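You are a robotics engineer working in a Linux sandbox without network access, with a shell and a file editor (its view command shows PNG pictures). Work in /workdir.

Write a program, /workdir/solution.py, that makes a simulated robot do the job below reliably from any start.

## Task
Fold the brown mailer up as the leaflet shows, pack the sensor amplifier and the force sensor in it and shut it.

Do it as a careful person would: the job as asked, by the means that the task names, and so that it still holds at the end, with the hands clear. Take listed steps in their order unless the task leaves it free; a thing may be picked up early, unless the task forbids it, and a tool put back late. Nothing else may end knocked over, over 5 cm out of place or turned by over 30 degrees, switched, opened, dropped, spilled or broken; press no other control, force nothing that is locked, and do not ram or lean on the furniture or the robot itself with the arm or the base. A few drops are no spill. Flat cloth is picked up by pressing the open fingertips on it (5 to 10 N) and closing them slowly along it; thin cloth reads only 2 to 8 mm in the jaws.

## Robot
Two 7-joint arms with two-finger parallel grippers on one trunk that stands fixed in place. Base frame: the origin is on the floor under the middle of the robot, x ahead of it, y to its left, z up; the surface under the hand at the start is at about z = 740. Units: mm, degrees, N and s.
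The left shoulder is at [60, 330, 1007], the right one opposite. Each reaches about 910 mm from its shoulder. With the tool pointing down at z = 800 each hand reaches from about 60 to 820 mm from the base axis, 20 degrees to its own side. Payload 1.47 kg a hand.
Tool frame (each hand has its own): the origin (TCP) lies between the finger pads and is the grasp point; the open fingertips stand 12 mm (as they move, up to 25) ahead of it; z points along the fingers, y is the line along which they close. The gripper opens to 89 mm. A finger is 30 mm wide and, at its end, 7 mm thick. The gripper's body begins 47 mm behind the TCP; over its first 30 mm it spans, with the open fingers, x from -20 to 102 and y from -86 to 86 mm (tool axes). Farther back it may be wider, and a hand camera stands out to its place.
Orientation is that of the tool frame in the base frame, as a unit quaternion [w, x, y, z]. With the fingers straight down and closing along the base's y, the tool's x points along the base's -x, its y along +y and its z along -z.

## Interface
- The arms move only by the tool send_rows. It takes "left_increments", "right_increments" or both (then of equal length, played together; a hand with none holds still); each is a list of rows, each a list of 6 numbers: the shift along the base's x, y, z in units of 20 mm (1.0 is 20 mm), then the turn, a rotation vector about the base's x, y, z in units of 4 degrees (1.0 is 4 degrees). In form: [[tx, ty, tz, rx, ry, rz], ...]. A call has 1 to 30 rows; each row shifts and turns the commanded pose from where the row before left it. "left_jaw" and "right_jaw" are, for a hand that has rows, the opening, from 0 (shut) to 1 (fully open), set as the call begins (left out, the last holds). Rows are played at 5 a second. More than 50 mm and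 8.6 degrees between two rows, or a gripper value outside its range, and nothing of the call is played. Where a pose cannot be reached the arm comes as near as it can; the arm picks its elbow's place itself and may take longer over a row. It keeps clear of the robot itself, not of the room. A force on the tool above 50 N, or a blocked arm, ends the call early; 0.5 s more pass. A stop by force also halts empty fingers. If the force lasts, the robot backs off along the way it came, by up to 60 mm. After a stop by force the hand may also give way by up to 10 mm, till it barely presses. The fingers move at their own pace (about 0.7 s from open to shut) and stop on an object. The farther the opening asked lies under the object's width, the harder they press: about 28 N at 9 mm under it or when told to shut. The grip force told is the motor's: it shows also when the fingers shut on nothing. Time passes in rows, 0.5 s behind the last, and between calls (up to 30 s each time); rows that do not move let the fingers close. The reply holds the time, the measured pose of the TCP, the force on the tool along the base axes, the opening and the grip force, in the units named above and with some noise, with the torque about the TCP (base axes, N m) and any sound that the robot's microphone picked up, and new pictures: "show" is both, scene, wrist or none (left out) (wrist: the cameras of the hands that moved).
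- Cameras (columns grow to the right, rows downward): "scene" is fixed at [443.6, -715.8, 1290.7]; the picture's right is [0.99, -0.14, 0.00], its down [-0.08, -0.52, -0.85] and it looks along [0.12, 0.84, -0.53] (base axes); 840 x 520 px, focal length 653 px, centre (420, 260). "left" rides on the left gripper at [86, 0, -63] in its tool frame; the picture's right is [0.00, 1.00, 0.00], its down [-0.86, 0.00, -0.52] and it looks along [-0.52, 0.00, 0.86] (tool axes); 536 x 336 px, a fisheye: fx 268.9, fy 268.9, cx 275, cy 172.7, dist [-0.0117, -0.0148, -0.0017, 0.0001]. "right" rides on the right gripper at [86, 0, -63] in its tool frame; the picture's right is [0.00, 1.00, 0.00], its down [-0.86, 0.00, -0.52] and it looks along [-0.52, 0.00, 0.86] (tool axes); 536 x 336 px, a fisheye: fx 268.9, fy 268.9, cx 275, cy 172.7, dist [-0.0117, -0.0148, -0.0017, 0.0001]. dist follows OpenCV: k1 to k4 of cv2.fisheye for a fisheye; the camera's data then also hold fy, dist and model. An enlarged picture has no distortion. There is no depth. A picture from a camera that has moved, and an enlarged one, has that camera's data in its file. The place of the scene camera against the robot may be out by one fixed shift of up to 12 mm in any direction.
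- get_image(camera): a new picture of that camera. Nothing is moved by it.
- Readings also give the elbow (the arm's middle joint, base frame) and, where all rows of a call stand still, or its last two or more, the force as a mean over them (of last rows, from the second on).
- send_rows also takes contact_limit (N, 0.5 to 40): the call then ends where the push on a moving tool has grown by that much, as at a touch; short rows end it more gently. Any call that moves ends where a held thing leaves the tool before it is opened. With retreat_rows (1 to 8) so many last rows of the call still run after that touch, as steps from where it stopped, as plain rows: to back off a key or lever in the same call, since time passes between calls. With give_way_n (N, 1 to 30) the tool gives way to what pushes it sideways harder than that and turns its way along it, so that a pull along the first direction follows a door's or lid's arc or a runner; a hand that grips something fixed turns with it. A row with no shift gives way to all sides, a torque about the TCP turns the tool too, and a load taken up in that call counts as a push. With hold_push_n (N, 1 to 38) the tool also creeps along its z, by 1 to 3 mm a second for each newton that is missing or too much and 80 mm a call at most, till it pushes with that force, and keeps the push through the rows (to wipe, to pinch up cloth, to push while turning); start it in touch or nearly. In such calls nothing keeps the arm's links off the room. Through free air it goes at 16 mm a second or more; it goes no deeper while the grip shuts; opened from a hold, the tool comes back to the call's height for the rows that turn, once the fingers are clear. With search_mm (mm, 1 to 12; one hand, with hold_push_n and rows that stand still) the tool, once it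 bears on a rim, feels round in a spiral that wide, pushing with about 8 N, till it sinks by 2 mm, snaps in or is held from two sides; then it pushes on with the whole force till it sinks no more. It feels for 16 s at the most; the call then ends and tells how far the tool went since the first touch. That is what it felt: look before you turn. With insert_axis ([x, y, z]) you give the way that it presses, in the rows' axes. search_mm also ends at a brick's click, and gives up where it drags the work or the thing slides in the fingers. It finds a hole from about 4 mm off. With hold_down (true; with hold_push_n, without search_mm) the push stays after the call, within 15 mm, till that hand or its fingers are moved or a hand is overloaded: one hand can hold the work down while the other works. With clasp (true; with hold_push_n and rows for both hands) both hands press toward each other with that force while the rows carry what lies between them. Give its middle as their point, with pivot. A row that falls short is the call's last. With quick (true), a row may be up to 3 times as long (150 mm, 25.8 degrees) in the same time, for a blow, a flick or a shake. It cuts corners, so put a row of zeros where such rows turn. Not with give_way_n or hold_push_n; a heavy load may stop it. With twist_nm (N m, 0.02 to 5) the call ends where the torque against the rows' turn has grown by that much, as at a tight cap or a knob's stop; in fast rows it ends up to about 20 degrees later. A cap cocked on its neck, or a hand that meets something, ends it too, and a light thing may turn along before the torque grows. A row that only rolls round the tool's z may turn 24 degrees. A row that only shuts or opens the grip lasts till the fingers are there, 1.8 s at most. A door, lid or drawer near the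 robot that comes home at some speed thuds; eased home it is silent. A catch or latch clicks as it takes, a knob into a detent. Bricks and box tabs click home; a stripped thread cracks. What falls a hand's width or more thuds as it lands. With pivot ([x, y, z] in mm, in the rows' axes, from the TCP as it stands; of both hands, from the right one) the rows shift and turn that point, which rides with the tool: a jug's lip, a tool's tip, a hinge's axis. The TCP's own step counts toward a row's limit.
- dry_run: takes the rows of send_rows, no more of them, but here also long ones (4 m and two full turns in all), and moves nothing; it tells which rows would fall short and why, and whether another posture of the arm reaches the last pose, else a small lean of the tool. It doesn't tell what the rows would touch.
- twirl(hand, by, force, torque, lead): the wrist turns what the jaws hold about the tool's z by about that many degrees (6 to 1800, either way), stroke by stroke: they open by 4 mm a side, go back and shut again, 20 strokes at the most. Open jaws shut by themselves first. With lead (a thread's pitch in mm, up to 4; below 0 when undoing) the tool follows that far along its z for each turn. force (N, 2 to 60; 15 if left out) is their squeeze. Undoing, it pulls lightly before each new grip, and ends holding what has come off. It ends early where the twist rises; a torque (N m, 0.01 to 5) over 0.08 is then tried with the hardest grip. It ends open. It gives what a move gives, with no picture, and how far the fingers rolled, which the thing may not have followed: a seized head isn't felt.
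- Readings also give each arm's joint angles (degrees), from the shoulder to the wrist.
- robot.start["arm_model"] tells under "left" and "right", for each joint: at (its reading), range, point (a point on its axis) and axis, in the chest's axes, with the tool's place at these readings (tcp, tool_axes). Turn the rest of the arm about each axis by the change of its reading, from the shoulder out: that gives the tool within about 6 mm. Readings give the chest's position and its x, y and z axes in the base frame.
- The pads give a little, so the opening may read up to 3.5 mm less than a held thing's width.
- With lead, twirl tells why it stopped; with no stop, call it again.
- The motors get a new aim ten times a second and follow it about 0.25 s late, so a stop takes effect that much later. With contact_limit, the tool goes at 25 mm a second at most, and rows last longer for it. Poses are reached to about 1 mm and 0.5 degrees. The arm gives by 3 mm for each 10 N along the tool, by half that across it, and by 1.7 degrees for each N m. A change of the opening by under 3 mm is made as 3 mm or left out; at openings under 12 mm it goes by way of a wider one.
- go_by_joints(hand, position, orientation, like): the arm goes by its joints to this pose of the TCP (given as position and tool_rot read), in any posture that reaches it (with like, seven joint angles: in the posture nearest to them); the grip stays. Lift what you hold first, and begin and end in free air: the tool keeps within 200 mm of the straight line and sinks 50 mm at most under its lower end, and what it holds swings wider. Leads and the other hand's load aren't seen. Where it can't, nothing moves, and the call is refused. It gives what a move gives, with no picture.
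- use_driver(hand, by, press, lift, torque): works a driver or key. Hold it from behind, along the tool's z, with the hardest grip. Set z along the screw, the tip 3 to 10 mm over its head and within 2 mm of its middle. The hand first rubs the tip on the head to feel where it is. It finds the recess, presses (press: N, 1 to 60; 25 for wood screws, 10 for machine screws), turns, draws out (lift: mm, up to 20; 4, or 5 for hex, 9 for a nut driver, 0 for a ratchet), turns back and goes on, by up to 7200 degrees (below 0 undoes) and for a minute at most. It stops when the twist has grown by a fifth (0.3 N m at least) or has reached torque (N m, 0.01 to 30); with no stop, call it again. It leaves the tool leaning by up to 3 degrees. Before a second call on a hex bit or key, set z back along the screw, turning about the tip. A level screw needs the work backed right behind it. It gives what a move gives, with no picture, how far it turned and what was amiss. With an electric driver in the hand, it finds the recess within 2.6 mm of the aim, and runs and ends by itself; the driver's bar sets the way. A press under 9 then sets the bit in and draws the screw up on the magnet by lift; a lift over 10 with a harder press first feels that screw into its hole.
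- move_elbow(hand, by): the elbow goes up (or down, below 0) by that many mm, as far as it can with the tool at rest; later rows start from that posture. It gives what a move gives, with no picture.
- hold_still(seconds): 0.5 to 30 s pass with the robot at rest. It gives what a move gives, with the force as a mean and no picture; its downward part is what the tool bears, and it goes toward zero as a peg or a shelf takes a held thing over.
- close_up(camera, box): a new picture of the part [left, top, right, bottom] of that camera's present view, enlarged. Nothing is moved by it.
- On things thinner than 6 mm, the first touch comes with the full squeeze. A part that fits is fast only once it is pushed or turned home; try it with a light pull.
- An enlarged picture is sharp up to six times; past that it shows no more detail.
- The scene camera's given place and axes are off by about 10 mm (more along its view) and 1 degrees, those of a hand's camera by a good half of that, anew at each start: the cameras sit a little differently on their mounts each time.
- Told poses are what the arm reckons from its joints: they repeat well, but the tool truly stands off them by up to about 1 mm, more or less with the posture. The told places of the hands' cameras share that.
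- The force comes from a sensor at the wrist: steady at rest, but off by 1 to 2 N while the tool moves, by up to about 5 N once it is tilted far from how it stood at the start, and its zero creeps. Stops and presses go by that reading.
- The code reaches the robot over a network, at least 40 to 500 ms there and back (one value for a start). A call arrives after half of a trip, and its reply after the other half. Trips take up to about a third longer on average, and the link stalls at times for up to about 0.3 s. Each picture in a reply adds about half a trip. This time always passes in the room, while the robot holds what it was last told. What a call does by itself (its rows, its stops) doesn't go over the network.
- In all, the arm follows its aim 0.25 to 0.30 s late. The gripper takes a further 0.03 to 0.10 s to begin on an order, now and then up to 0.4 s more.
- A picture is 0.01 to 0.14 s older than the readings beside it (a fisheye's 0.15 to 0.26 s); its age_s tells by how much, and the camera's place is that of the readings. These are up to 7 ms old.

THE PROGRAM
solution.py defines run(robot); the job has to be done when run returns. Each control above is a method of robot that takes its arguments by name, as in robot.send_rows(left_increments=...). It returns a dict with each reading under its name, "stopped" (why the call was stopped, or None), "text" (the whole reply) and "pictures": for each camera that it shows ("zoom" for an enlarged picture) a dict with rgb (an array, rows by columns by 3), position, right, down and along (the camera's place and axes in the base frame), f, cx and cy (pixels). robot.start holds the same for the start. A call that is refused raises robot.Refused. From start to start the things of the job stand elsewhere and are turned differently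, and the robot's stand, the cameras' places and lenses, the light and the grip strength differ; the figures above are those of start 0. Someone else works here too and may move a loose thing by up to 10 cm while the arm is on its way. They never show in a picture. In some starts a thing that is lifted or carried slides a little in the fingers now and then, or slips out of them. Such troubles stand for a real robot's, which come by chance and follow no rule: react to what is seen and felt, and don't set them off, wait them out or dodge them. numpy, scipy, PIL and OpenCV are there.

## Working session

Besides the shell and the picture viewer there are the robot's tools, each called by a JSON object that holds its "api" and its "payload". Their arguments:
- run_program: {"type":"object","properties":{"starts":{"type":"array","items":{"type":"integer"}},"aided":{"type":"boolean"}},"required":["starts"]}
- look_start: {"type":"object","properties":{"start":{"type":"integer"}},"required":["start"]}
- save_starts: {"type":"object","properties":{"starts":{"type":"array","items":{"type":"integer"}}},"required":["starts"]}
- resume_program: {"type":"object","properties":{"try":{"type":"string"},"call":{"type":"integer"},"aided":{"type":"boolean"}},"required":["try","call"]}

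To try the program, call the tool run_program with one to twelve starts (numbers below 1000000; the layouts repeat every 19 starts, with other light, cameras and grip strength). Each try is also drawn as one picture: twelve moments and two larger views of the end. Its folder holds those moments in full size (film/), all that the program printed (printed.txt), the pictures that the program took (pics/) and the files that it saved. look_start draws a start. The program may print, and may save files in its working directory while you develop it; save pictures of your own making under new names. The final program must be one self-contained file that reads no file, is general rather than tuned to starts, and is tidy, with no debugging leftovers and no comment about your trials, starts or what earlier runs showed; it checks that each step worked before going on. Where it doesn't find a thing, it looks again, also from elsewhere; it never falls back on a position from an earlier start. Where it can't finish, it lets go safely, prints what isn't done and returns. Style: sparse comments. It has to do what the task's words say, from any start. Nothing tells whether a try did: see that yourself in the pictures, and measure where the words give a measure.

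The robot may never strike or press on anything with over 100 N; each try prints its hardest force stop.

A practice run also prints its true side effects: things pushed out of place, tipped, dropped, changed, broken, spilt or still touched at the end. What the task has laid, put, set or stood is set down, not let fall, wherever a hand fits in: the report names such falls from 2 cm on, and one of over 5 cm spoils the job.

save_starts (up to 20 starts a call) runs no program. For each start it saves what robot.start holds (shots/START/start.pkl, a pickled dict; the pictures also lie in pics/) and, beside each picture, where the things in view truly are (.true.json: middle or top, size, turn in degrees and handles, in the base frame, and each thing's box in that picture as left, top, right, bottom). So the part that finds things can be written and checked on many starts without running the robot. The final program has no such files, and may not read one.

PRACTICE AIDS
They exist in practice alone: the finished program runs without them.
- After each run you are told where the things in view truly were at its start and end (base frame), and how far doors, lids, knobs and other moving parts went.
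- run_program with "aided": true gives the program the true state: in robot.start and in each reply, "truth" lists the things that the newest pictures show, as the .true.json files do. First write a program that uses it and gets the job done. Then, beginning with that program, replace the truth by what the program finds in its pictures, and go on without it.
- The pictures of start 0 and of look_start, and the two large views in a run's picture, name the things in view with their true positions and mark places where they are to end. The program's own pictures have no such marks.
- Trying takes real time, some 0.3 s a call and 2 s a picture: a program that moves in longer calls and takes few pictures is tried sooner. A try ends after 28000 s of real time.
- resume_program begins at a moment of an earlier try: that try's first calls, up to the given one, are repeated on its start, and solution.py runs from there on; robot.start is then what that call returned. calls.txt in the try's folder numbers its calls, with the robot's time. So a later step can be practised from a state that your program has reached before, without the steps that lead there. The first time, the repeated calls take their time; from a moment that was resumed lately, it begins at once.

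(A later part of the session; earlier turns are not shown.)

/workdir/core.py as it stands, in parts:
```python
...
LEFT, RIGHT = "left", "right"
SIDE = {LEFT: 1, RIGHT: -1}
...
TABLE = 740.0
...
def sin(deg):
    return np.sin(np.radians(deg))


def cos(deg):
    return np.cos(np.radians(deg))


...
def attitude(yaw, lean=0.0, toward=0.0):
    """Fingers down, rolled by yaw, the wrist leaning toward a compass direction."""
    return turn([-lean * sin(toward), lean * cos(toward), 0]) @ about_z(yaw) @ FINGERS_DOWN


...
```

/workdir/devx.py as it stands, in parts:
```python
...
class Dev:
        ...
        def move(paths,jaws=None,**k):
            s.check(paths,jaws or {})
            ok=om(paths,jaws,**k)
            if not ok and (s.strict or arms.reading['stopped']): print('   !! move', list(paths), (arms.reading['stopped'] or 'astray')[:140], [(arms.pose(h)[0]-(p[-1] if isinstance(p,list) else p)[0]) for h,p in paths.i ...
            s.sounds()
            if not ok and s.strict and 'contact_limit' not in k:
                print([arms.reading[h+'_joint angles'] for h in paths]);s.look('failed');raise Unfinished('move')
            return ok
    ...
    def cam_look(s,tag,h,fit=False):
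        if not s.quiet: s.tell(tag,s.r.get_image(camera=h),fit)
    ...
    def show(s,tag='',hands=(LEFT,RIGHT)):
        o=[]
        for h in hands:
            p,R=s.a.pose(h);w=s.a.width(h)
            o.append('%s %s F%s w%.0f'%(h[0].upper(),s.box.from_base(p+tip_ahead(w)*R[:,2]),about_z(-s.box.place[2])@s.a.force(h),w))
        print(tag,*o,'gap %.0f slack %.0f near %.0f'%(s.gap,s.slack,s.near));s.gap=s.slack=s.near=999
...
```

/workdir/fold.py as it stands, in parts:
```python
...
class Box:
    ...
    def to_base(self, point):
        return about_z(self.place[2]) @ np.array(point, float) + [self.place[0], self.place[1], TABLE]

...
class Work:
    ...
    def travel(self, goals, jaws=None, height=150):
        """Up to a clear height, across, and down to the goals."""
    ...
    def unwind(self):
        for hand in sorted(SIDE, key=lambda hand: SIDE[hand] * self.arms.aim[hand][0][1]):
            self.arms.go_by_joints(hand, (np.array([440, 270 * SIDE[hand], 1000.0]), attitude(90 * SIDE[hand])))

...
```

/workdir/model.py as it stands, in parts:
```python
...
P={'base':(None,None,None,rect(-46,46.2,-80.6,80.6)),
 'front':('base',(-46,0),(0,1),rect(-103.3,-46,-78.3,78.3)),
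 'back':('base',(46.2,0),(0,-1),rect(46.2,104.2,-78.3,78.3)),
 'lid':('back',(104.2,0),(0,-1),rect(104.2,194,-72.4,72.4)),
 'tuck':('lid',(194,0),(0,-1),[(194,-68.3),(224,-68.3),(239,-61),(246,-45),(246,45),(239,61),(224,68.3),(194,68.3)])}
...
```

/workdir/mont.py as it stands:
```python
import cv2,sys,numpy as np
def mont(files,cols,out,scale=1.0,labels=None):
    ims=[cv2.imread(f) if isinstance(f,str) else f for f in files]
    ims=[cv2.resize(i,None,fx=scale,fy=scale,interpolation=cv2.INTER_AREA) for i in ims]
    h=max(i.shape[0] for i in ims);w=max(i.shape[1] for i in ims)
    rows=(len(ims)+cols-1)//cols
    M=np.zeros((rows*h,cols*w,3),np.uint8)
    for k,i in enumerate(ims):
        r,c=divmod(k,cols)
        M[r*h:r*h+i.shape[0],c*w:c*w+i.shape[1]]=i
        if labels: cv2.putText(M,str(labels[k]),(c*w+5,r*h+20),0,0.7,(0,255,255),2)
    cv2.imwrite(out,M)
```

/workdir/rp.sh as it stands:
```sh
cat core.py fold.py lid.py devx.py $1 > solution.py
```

```bash
cd /workdir
cat > lay.py <<'E'
import json,pickle,numpy as np,cv2
from model import P
ims=[]
for i in range(19):
    T={t['name']:t for c in ['left','right','scene'] for t in json.load(open(f'shots/{i}/pics/000_{c}.true.json'))['things']}
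    s=pickle.load(open(f'shots/{i}/start.pkl','rb'))
    im=np.full((310,330,3),255,np.uint8);px=lambda p:(int((480-p[1])/3),int((1000-p[0])/3))
    m=T['brown mailer'];a=np.radians((m['yaw']+180)%180-90);R=np.array([[np.cos(a),-np.sin(a)],[np.sin(a),np.cos(a)]])
    for n in P:
        cv2.polylines(im,[np.array([px(R@q+m['centre'][:2]) for q in P[n][3]])],True,(0,100,200))
        cv2.polylines(im,[np.array([px(np.array(q)+[470,-40]) for q in P[n][3]])],True,(200,200,200))
    for n,t in T.items():
        if n.startswith('brown'):continue
        c=t.get('centre') or t.get('top')
        col=(255,0,0) if n=='sensor amplifier' else (0,160,0) if n=='force sensor' else (0,0,0)
        cv2.circle(im,px(c),int(max(t['size'][:2])/6) if 'size' in t else 3,col,2 if any(col) else 1)
    b=T.get('red bridge')
    if b: cv2.line(im,px((b['centre'][0]-178,480)),px((b['centre'][0]-178,b['centre'][1]-690)),(0,0,255));cv2.line(im,px((1000,b['centre'][1]-690)),px((b['centre'][0]-178,b['centre'][1]-690)),(0,0,255))
    for h in('left','right'): cv2.drawMarker(im,px(s[h+'_position']),(255,0,255),0,8)
    cv2.putText(im,str(i),(5,20),0,.6,(0,0,0));im[:,-1]=0;im[-1]=0;ims.append(im[:250])
    print(i,np.round(m['centre']),round(np.degrees(a)),m.get('size'),T.get('sensor amplifier',{}).get('size'),T.get('force sensor',{}).get('size'),np.round(s['left_position']),np.round(s['right_position']))
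ims.append(ims[0]*0+255)
cv2.imwrite('v/a.png',np.vstack([np.hstack(ims[k:k+5]) for k in range(0,20,5)]))
E
python3 lay.py
```

```text
0 [522. -78. 741.] 19 [161.0, 92.0, 2.0] [70.0, 42.0, 17.0] [50.0, 50.0, 18.0] [ 428.  174. 1030.] [ 400. -234. 1081.]
1 [ 486. -100.  741.] 2 [161.0, 92.0, 2.0] [70.0, 42.0, 17.0] [50.0, 50.0, 18.0] [ 445.  126. 1038.] [ 380. -264. 1073.]
2 [588. -48. 741.] -38 [161.0, 92.0, 2.0] [70.0, 42.0, 17.0] [50.0, 50.0, 18.0] [575. 266. 977.] [ 560. -257. 1006.]
3 [510.  39. 741.] -39 [161.0, 92.0, 2.0] [70.0, 42.0, 17.0] [50.0, 50.0, 18.0] [487. 274. 997.] [ 444. -675. 1006.]
4 [490. -86. 741.] -40 [161.0, 92.0, 2.0] [70.0, 42.0, 17.0] [50.0, 50.0, 18.0] [439. 146. 999.] [ 408. -218. 1063.]
5 [491.  18. 741.] 23 [161.0, 92.0, 2.0] [70.0, 42.0, 17.0] [50.0, 50.0, 18.0] [ 413.  208. 1057.] [ 527. -257.  990.]
6 [475. -67. 741.] -20 [161.0, 92.0, 2.0] [70.0, 42.0, 17.0] [50.0, 50.0, 18.0] [ 426.  181. 1068.] [ 332. -624. 1010.]
7 [ 449. -135.  741.] -32 [161.0, 92.0, 2.0] [70.0, 42.0, 17.0] [50.0, 50.0, 18.0] [501. 597. 989.] [ 405. -277. 1081.]
8 [ 438. -110.  741.] 21 [161.0, 92.0, 2.0] [70.0, 42.0, 17.0] [50.0, 50.0, 18.0] [ 386.   60. 1077.] [ 468. -366. 1020.]
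9 [ 535. -211.  741.] -15 [161.0, 92.0, 2.0] [70.0, 42.0, 17.0] [50.0, 50.0, 18.0] [522. 560. 983.] [ 421. -338. 1020.]
10 [543. -39. 741.] -27 [161.0, 92.0, 2.0] [70.0, 42.0, 17.0] [50.0, 50.0, 18.0] [ 427.  177. 1070.] [ 413. -209. 1081.]
11 [491. -58. 741.] -1 [161.0, 92.0, 2.0] [70.0, 42.0, 17.0] [50.0, 50.0, 18.0] [470. 644. 994.] [ 578. -289.  983.]
12 [432. -19. 741.] 13 [161.0, 92.0, 2.0] [70.0, 42.0, 17.0] [50.0, 50.0, 18.0] [ 418.  198. 1014.] [ 419. -196. 1059.]
13 [543. -50. 741.] 35 [161.0, 92.0, 2.0] [70.0, 42.0, 17.0] [50.0, 50.0, 18.0] [ 442.  136. 1063.] [ 421. -250. 1047.]
14 [519.  22. 741.] -25 [161.0, 92.0, 2.0] [70.0, 42.0, 17.0] [50.0, 50.0, 18.0] [ 409.  216. 1040.] [ 444. -675. 1020.]
15 [475.  71. 741.] -22 [161.0, 92.0, 2.0] [70.0, 42.0, 17.0] [50.0, 50.0, 18.0] [ 404.  226. 1082.] [ 452.  -98. 1054.]
16 [ 488. -111.  741.] -21 [161.0, 92.0, 2.0] [70.0, 42.0, 17.0] [50.0, 50.0, 18.0] [441. 141. 987.] [ 395. -240. 1056.]
17 [517.  63. 741.] -6 [161.0, 92.0, 2.0] [70.0, 42.0, 17.0] [50.0, 50.0, 18.0] [ 313.  641. 1033.] [ 456.  -79. 1008.]
18 [ 481. -159.  741.] 35 [161.0, 92.0, 2.0] [70.0, 42.0, 17.0] [50.0, 50.0, 18.0] [ 452.   98. 1023.] [ 446. -327. 1014.]
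```

View /workdir/v/a.png

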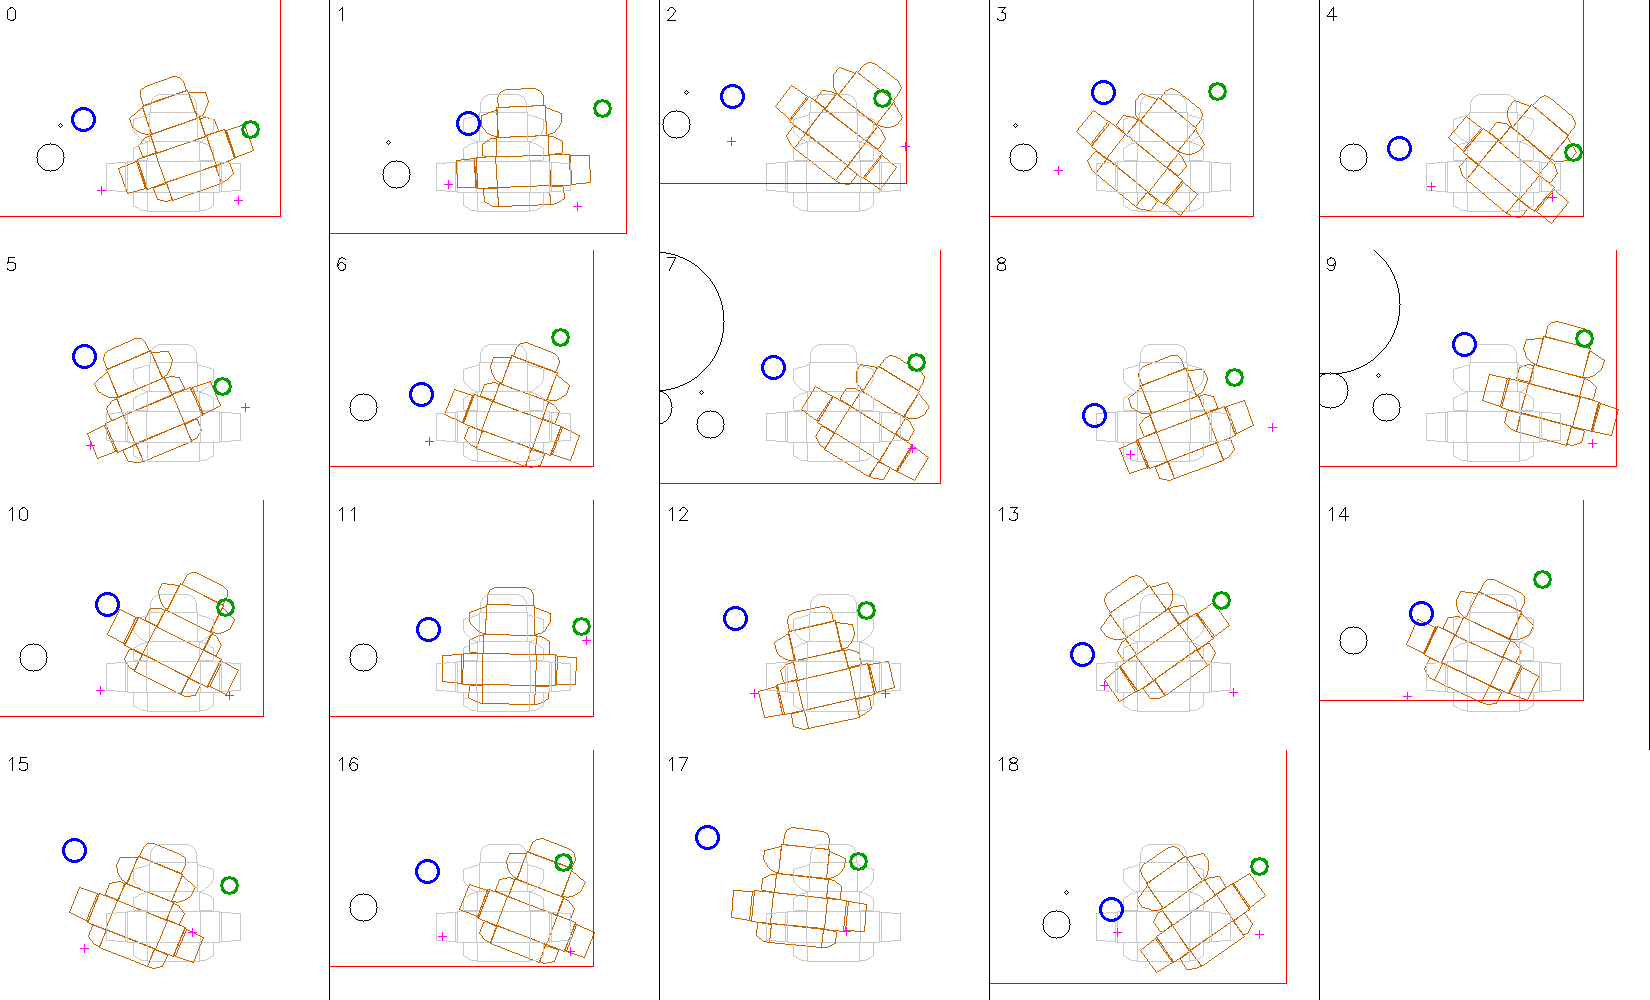

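```bash
cd /workdir; python3 - <<'E'
from mont import *
import pickle
f=[]
for i in range(19):
    s=pickle.load(open(f'shots/{i}/start.pkl','rb'))
    h='left' if abs(s['left_position'][1]+60)<abs(s['right_position'][1]+60) else 'right'
    f.append(f'shots/{i}/pics/000_{h}.png')
f.append('shots/2/pics/000_scene.png')
mont(f[:19],4,'v/a.png',0.72,[x[6:8]+x[-9:-4] for x in f])
E
```

```text
(no output)
```

View /workdir/v/a.png

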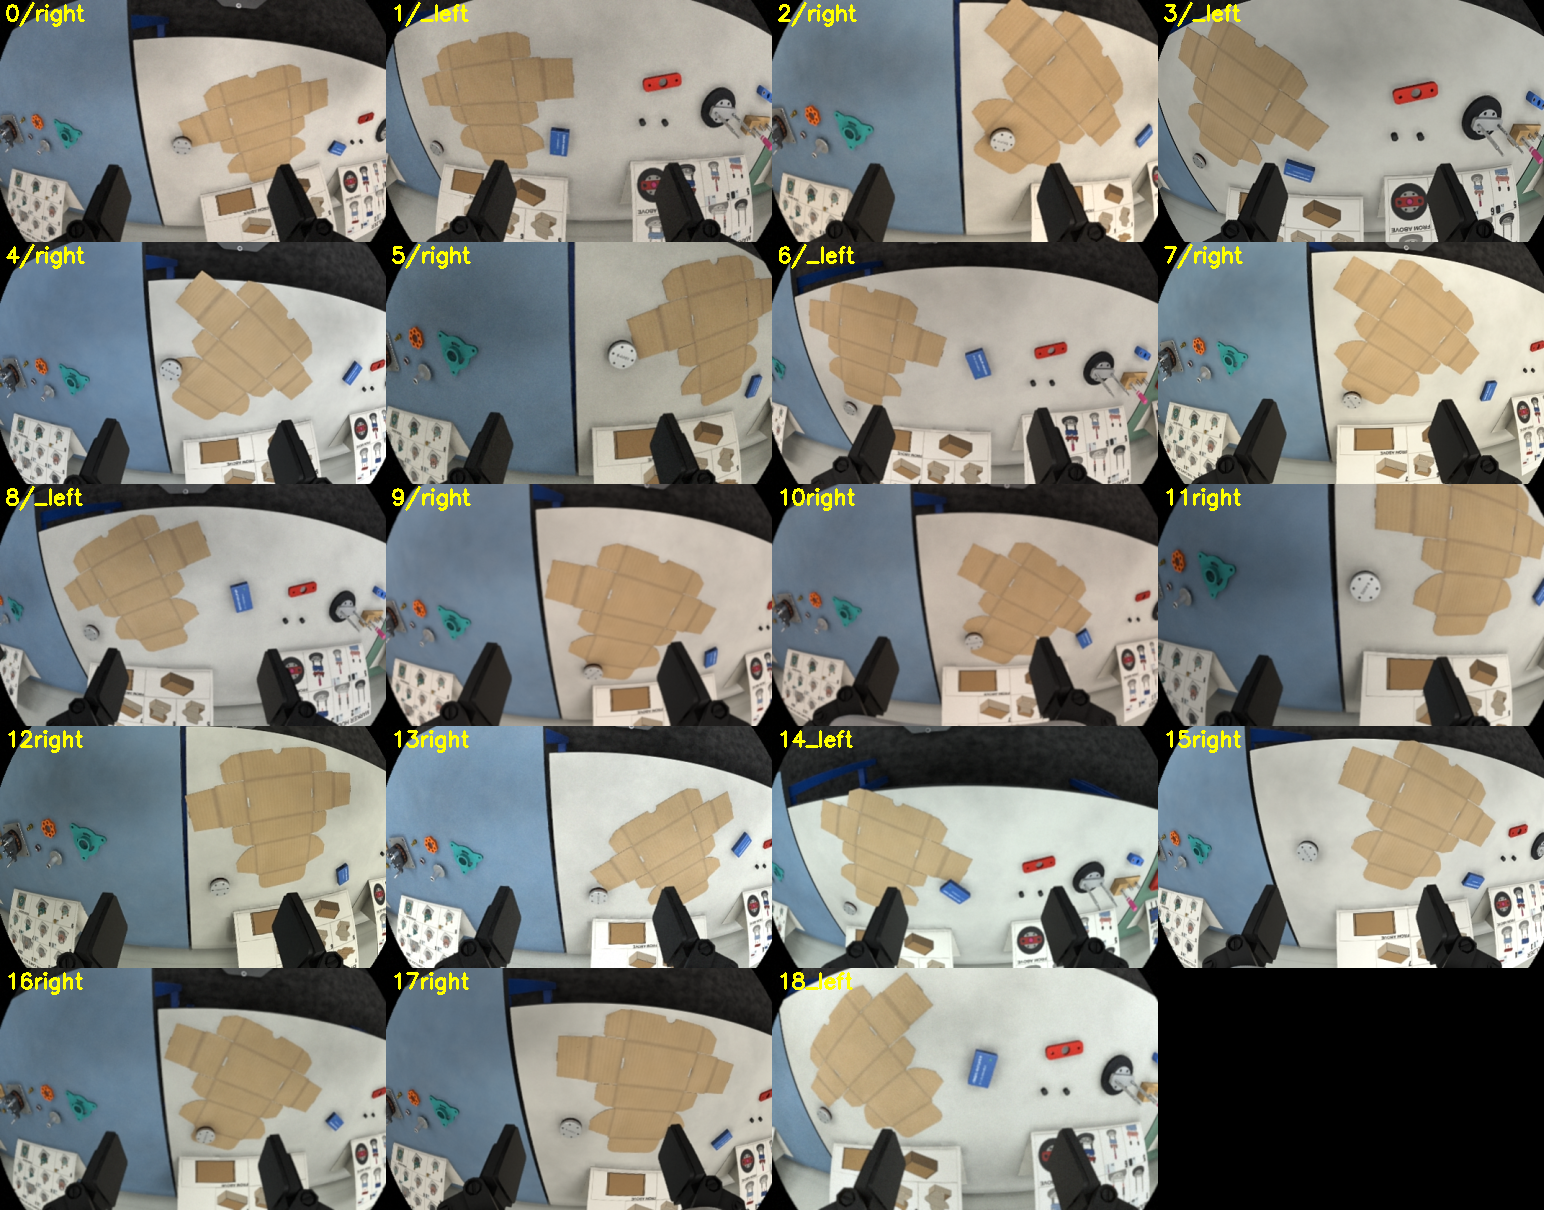

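```bash
cd /workdir
cat > e8.py <<'E'
LENS, SIGHT = np.array([86.0, 0, -63]), np.array([-sin(21), 0, cos(21)])
def view_pose(target, rot, distance):
    return np.array(target, float) - rot @ (LENS + distance * SIGHT), rot
def main(robot,a,box,w,d):
    import json
    w.unwind()
    def shot(poses):
        a.move(poses);d.show('view')
        for h in poses: d.cam_look('',h,True)
    shot({h:view_pose((520,165*SIDE[h]-35,TABLE),attitude(0,12,0),400) for h in SIDE})
    m=box.to_base((50,0,0))
    for yaw,lean,toward,off,dist in ((0,0,0,130,270),(90,45,90,0,280),(180,0,0,130,270)):
        shot({h:view_pose(m+[0,off*SIDE[h],0],attitude(yaw*SIDE[h],lean,toward*SIDE[h]),dist) for h in SIDE})
    w.travel({h:view_pose(m+[-80,300*SIDE[h],0],attitude(0,0,0),270) for h in SIDE})
    for h,n in ((LEFT,'sensor amplifier'),(RIGHT,'force sensor')):
        shot({h:view_pose(d.T[n]['centre'],attitude(0,0,0),190)})
    json.dump(d.T,open('truth.json','w'))
E
sh rp.sh e8.py; for i in 2 8 9 17; do python3 mock.py $i 2>&1 | sed -E 's/F\[[^]]*\]//g' | cut -c1-150; done; rm -f truth.json
```

```text
view L [-159.   102.   303.6]  w89 R [  44.6 -157.8  303.6]  w89 gap 999 slack 69 near 453
view L [-38.6  95.7 176.8]  w89 R [ 121.7 -109.   176.8]  w89 gap 71 slack 68 near 587
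view L [-24.9  95.6 141.8]  w89 R [124.9 -95.6 141.8]  w89 gap 76 slack 75 near 618
view L [-21.7 109.  176.8]  w89 R [138.6 -95.7 176.8]  w89 gap 71 slack 49 near 628
view L [-80.4 332.5 110.1]  w89 R [ 163.6 -292.1  176.8]  w89 gap 71 slack 34 near 537
view L [-80.4 332.5 110.1]  w89 R [192.2 -26.8 113.1]  w89 gap 999 slack 29 near 563
7 calls 77 rows
view L [167.7 193.2 303.5]  w89 R [  50.5 -115.3  303.5]  w89 gap 999 slack 69 near 453
view L [ 86.1 125.3 176.7]  w89 R [  -6.2 -117.7  176.7]  w89 gap 71 slack 94 near 474
view L [ 93.1 113.5 141.7]  w89 R [   6.9 -113.5  141.7]  w89 gap 76 slack 187 near 475
view L [106.2 117.7 176.7]  w89 R [  13.9 -125.3  176.7]  w89 gap 71 slack 161 near 485
view L [176.2 229.5 110. ]  w89 R [-141.4 -248.2  176.7]  w89 gap 71 slack 161 near 394
view L [176.2 229.5 110. ]  w89 R [ 133.2 -204.5  111. ]  w89 gap 999 slack 126 near 424
7 calls 76 rows
view L [-98.4 326.9 303.5]  w89 R [-11.7   8.5 303.5]  w89 gap 999 slack 69 near 453
view L [  5.5 122.6 176.8]  w89 R [  73.8 -128.3  176.8]  w89 gap 71 slack 27 near 572
view L [ 18.1 117.2 141.7]  w89 R [  81.9 -117.2  141.7]  w89 gap 76 slack 38 near 573
view L [ 26.2 128.3 176.8]  w89 R [  94.5 -122.6  176.8]  w89 gap 71 slack 11 near 584
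view L [126.3 301.  110.1]  w89 R [  41.2 -313.3  176.8]  w89 gap 71 slack -25 near 492
view L [126.3 301.  110.1]  w89 R [236.  -41.2 113.1]  w89 gap 999 slack 15 near 521
7 calls 82 rows
view L [  2.1  67.4 303.5]  w89 R [  35.7 -260.9  303.5]  w89 gap 999 slack 69 near 453
view L [ 26.1 128.2 176.8]  w89 R [  52.5 -130.4  176.8]  w89 gap 71 slack 91 near 556
view L [ 37.6 120.8 141.7]  w89 R [  62.4 -120.8  141.7]  w89 gap 76 slack 136 near 557
view L [ 47.5 130.4 176.8]  w89 R [  73.9 -128.2  176.8]  w89 gap 71 slack 110 near 568
view L [210.8 296.8 110.1]  w89 R [  -9.8 -307.7  176.8]  w89 gap 71 slack 11 near 476
view L [210.8 296.8 110.1]  w89 R [ 184.3 -161.3  111.1]  w89 gap 999 slack 47 near 506
7 calls 79 rows
```

```bash
cd /workdir && ls && cat core.py
```

```text
core.py
dev.py
devx.py
e1.py
e10.py
e2.py
e3.py
e4.py
e5.py
e6.py
e7.py
e8.py
e9.py
fold.py
geo.py
gr.py
lay.py
lid.py
mk.py
mock.py
model.py
mont.py
outl.py
pics
rect.py
rp.sh
runs
shots
solution.py
start0
t1.py
v
zm.py
"""Fold the brown mailer, pack the amplifier and the force sensor in it, and shut it."""
import cv2
import numpy as np
from scipy import ndimage
from scipy.optimize import least_squares
from scipy.spatial.transform import Rotation

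LEFT, RIGHT = "left", "right"
SIDE = {LEFT: 1, RIGHT: -1}
OTHER = {LEFT: RIGHT, RIGHT: LEFT}
FINGERS_DOWN = np.diag([-1.0, 1.0, -1.0])
UP = np.array([0.0, 0.0, 1.0])
FULL = 89.0
PLATE = 6.5
CARD = 1.9
TABLE = 740.0
POSTURE = [15, -10, -5, 120, 0, 70, -75]


class Unfinished(Exception):
    pass


def sin(deg):
    return np.sin(np.radians(deg))


def cos(deg):
    return np.cos(np.radians(deg))


def turn(vector_deg):
    return Rotation.from_rotvec(vector_deg, degrees=True).as_matrix()


def turn_between(a, b):
    return Rotation.from_matrix(b @ a.T).as_rotvec(degrees=True)


def about_z(deg):
    return turn([0, 0, deg])


def tip_ahead(width):
    """How far the fingertips stand ahead of the TCP at this opening."""
    return np.sqrt(55.0 ** 2 - (width / 2 - 9) ** 2) - 29.8


def tip_reach(rot, direction, width=0.0):
    """How far the fingertips stand out from their middle in that direction."""
    x, y, z = rot.T @ direction
    return 12 * abs(x) + (width / 2 + PLATE) * abs(y) + 4 * (np.hypot(x, z) - z)


def attitude(yaw, lean=0.0, toward=0.0):
    """Fingers down, rolled by yaw, the wrist leaning toward a compass direction."""
    return turn([-lean * sin(toward), lean * cos(toward), 0]) @ about_z(yaw) @ FINGERS_DOWN


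def split_attitude(hand, rot):
    """Yaw (within the wrist's range), lean and its direction; the inverse of attitude."""
    up = -rot[:, 2]
    lean, toward = np.degrees(np.arccos(np.clip(up[2], -1, 1))), np.degrees(np.arctan2(up[1], up[0]))
    flat = rot.T @ attitude(0, lean, toward)
    yaw = np.degrees(np.arctan2(flat[1, 0], flat[0, 0]))
    return SIDE[hand] * ((SIDE[hand] * yaw + 70) % 360 - 70), lean, toward


def blend(hand, a, b, t):
    (ya, la, ta), (yb, lb, tb) = split_attitude(hand, a[1]), split_attitude(hand, b[1])
    lean = (1 - t) * la * np.array([cos(ta), sin(ta)]) + t * lb * np.array([cos(tb), sin(tb)])
    rot = attitude(ya + t * (yb - ya), np.hypot(*lean), np.degrees(np.arctan2(lean[1], lean[0])))
    tip = (1 - t) * (a[0] + 24 * a[1][:, 2]) + t * (b[0] + 24 * b[1][:, 2])
    return tip - 24 * rot[:, 2], rot


def increments(poses):
    return np.array([np.r_[(b[0] - a[0]) / 20, turn_between(a[1], b[1]) / 4] for a, b in zip(poses, poses[1:])])


class Arms:
    """Turns poses (TCP position, rotation matrix) into rows and keeps track of the commanded poses."""

    def __init__(self, robot):
        self.robot = robot
        self.reading = dict(robot.start)
        self.aim = {hand: self.pose(hand) for hand in SIDE}

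    def pose(self, hand):
        w, x, y, z = self.reading[hand + "_tool_rot"]
        return np.array(self.reading[hand + "_position"], float), Rotation.from_quat([x, y, z, w]).as_matrix()

    def force(self, hand):
        return np.array(self.reading[hand + "_ft_force"], float)

    def width(self, hand):
        return self.reading[hand + "_gripper_width"]

    def shifted(self, hand, by):
        return self.aim[hand][0] + by, self.aim[hand][1]

    def subdivide(self, paths, step):
        poses = {hand: [self.aim[hand]] for hand in paths}
        for i in range(max(map(len, paths.values()))):
            ends = {hand: (poses[hand][-1], path[min(i, len(path) - 1)]) for hand, path in paths.items()}
            count = 1
            while True:
                legs = {hand: [a] + [blend(hand, a, b, k / count) for k in range(1, count)] + [b] for hand, (a, b) in ends.items()}
                rows = np.vstack([increments(leg) for leg in legs.values()])
                size = (np.linalg.norm(rows.reshape(-1, 2, 3), axis=2) / [step / 20, 2.1]).max()
                if size <= 1.001:
                    break
                count = max(count + 1, int(count * size))
            for hand, leg in legs.items():
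                poses[hand] += leg[1:]
        return {hand: path[1:] for hand, path in poses.items()}

    def move(self, paths, jaws=None, step=40.0, **options):
        """Plays the paths of one or both hands together; tells whether they ran to their end."""
        jaws = jaws or {}
        paths = {hand: path if isinstance(path, list) else [path] for hand, path in paths.items()}
        for hand in jaws:
            paths.setdefault(hand, [self.aim[hand]])
        options.update({hand + "_jaw": min(1.0, width / FULL) for hand, width in jaws.items()})
        restarts = 0
        while any(paths.values()):
            paths = self.subdivide(paths, step)
            batch = {hand: path[:30] for hand, path in paths.items()}
            rows = {hand + "_increments": increments([self.aim[hand]] + part).tolist() for hand, part in batch.items()}
            self.reading.update(self.robot.send_rows(**rows, **options))
            stopped = self.reading["stopped"]
            if stopped:
                self.aim.update({hand: self.pose(hand) for hand in batch})
                # Open fingers that were merely pushed apart also count as having let something go.
                if "left the tool" not in stopped or restarts == 2:
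                    return False
                restarts += 1
                misses = sum(np.linalg.norm([pose[0] - self.aim[hand][0] for pose in part], axis=1) for hand, part in batch.items())
                paths = {hand: path[int(np.argmin(misses)):] for hand, path in paths.items()}
            elif all([self.settle(hand, part[-1], "hold_push_n" in options) for hand, part in batch.items()]):
                paths = {hand: path[30:] for hand, path in paths.items()}
            else:
                return False
        return True

    def settle(self, hand, goal, pushing):
        position, rot = self.pose(hand)
        miss, twist = position - goal[0], turn_between(goal[1], rot)
        if pushing:
            self.aim[hand] = position - self.force(hand) * [0.15, 0.15, 0.3], goal[1]
        elif np.linalg.norm(miss) > 6 or np.linalg.norm(twist) > 4:
            self.aim[hand] = position, rot
            return False
        elif np.linalg.norm(self.force(hand)) < 1.5:
            self.aim[hand] = goal[0] + 0.5 * miss, turn(0.5 * twist) @ goal[1]
        else:
            self.aim[hand] = goal
        return True

    def go_by_joints(self, hand, pose):
        """Goes there in the usual posture, whichever way the wrist was wound."""
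        x, y, z, w = Rotation.from_matrix(pose[1]).as_quat()
        self.reading.update(self.robot.go_by_joints(hand=hand, position=list(pose[0]), orientation=[w, x, y, z], like=POSTURE))
        self.aim[hand] = self.pose(hand)

    def wait(self, seconds):
        for done in np.arange(0, seconds, 30):
            self.reading.update(self.robot.hold_still(seconds=float(min(30, seconds - done))))

    def grip(self, hand, width):
        self.move({}, {hand: width})

    def press(self, hand, force, path=None, along=(0, 0, -1), rows=5, **options):
        path = path or [self.aim[hand]] * rows
        return self.move({hand: path}, hold_push_n=force, insert_axis=[float(x) for x in along], **options)

    def let_up(self, hand):
        """Ends a press. Its aim lies some way under the surface, so the hand rises straight."""
        self.move({hand: self.shifted(hand, 26 * UP)}, step=20)
        self.aim[hand] = self.pose(hand)

    def back_off(self, hand, by):
        return self.move({hand: self.shifted(hand, -by * self.aim[hand][1][:, 2])})
```

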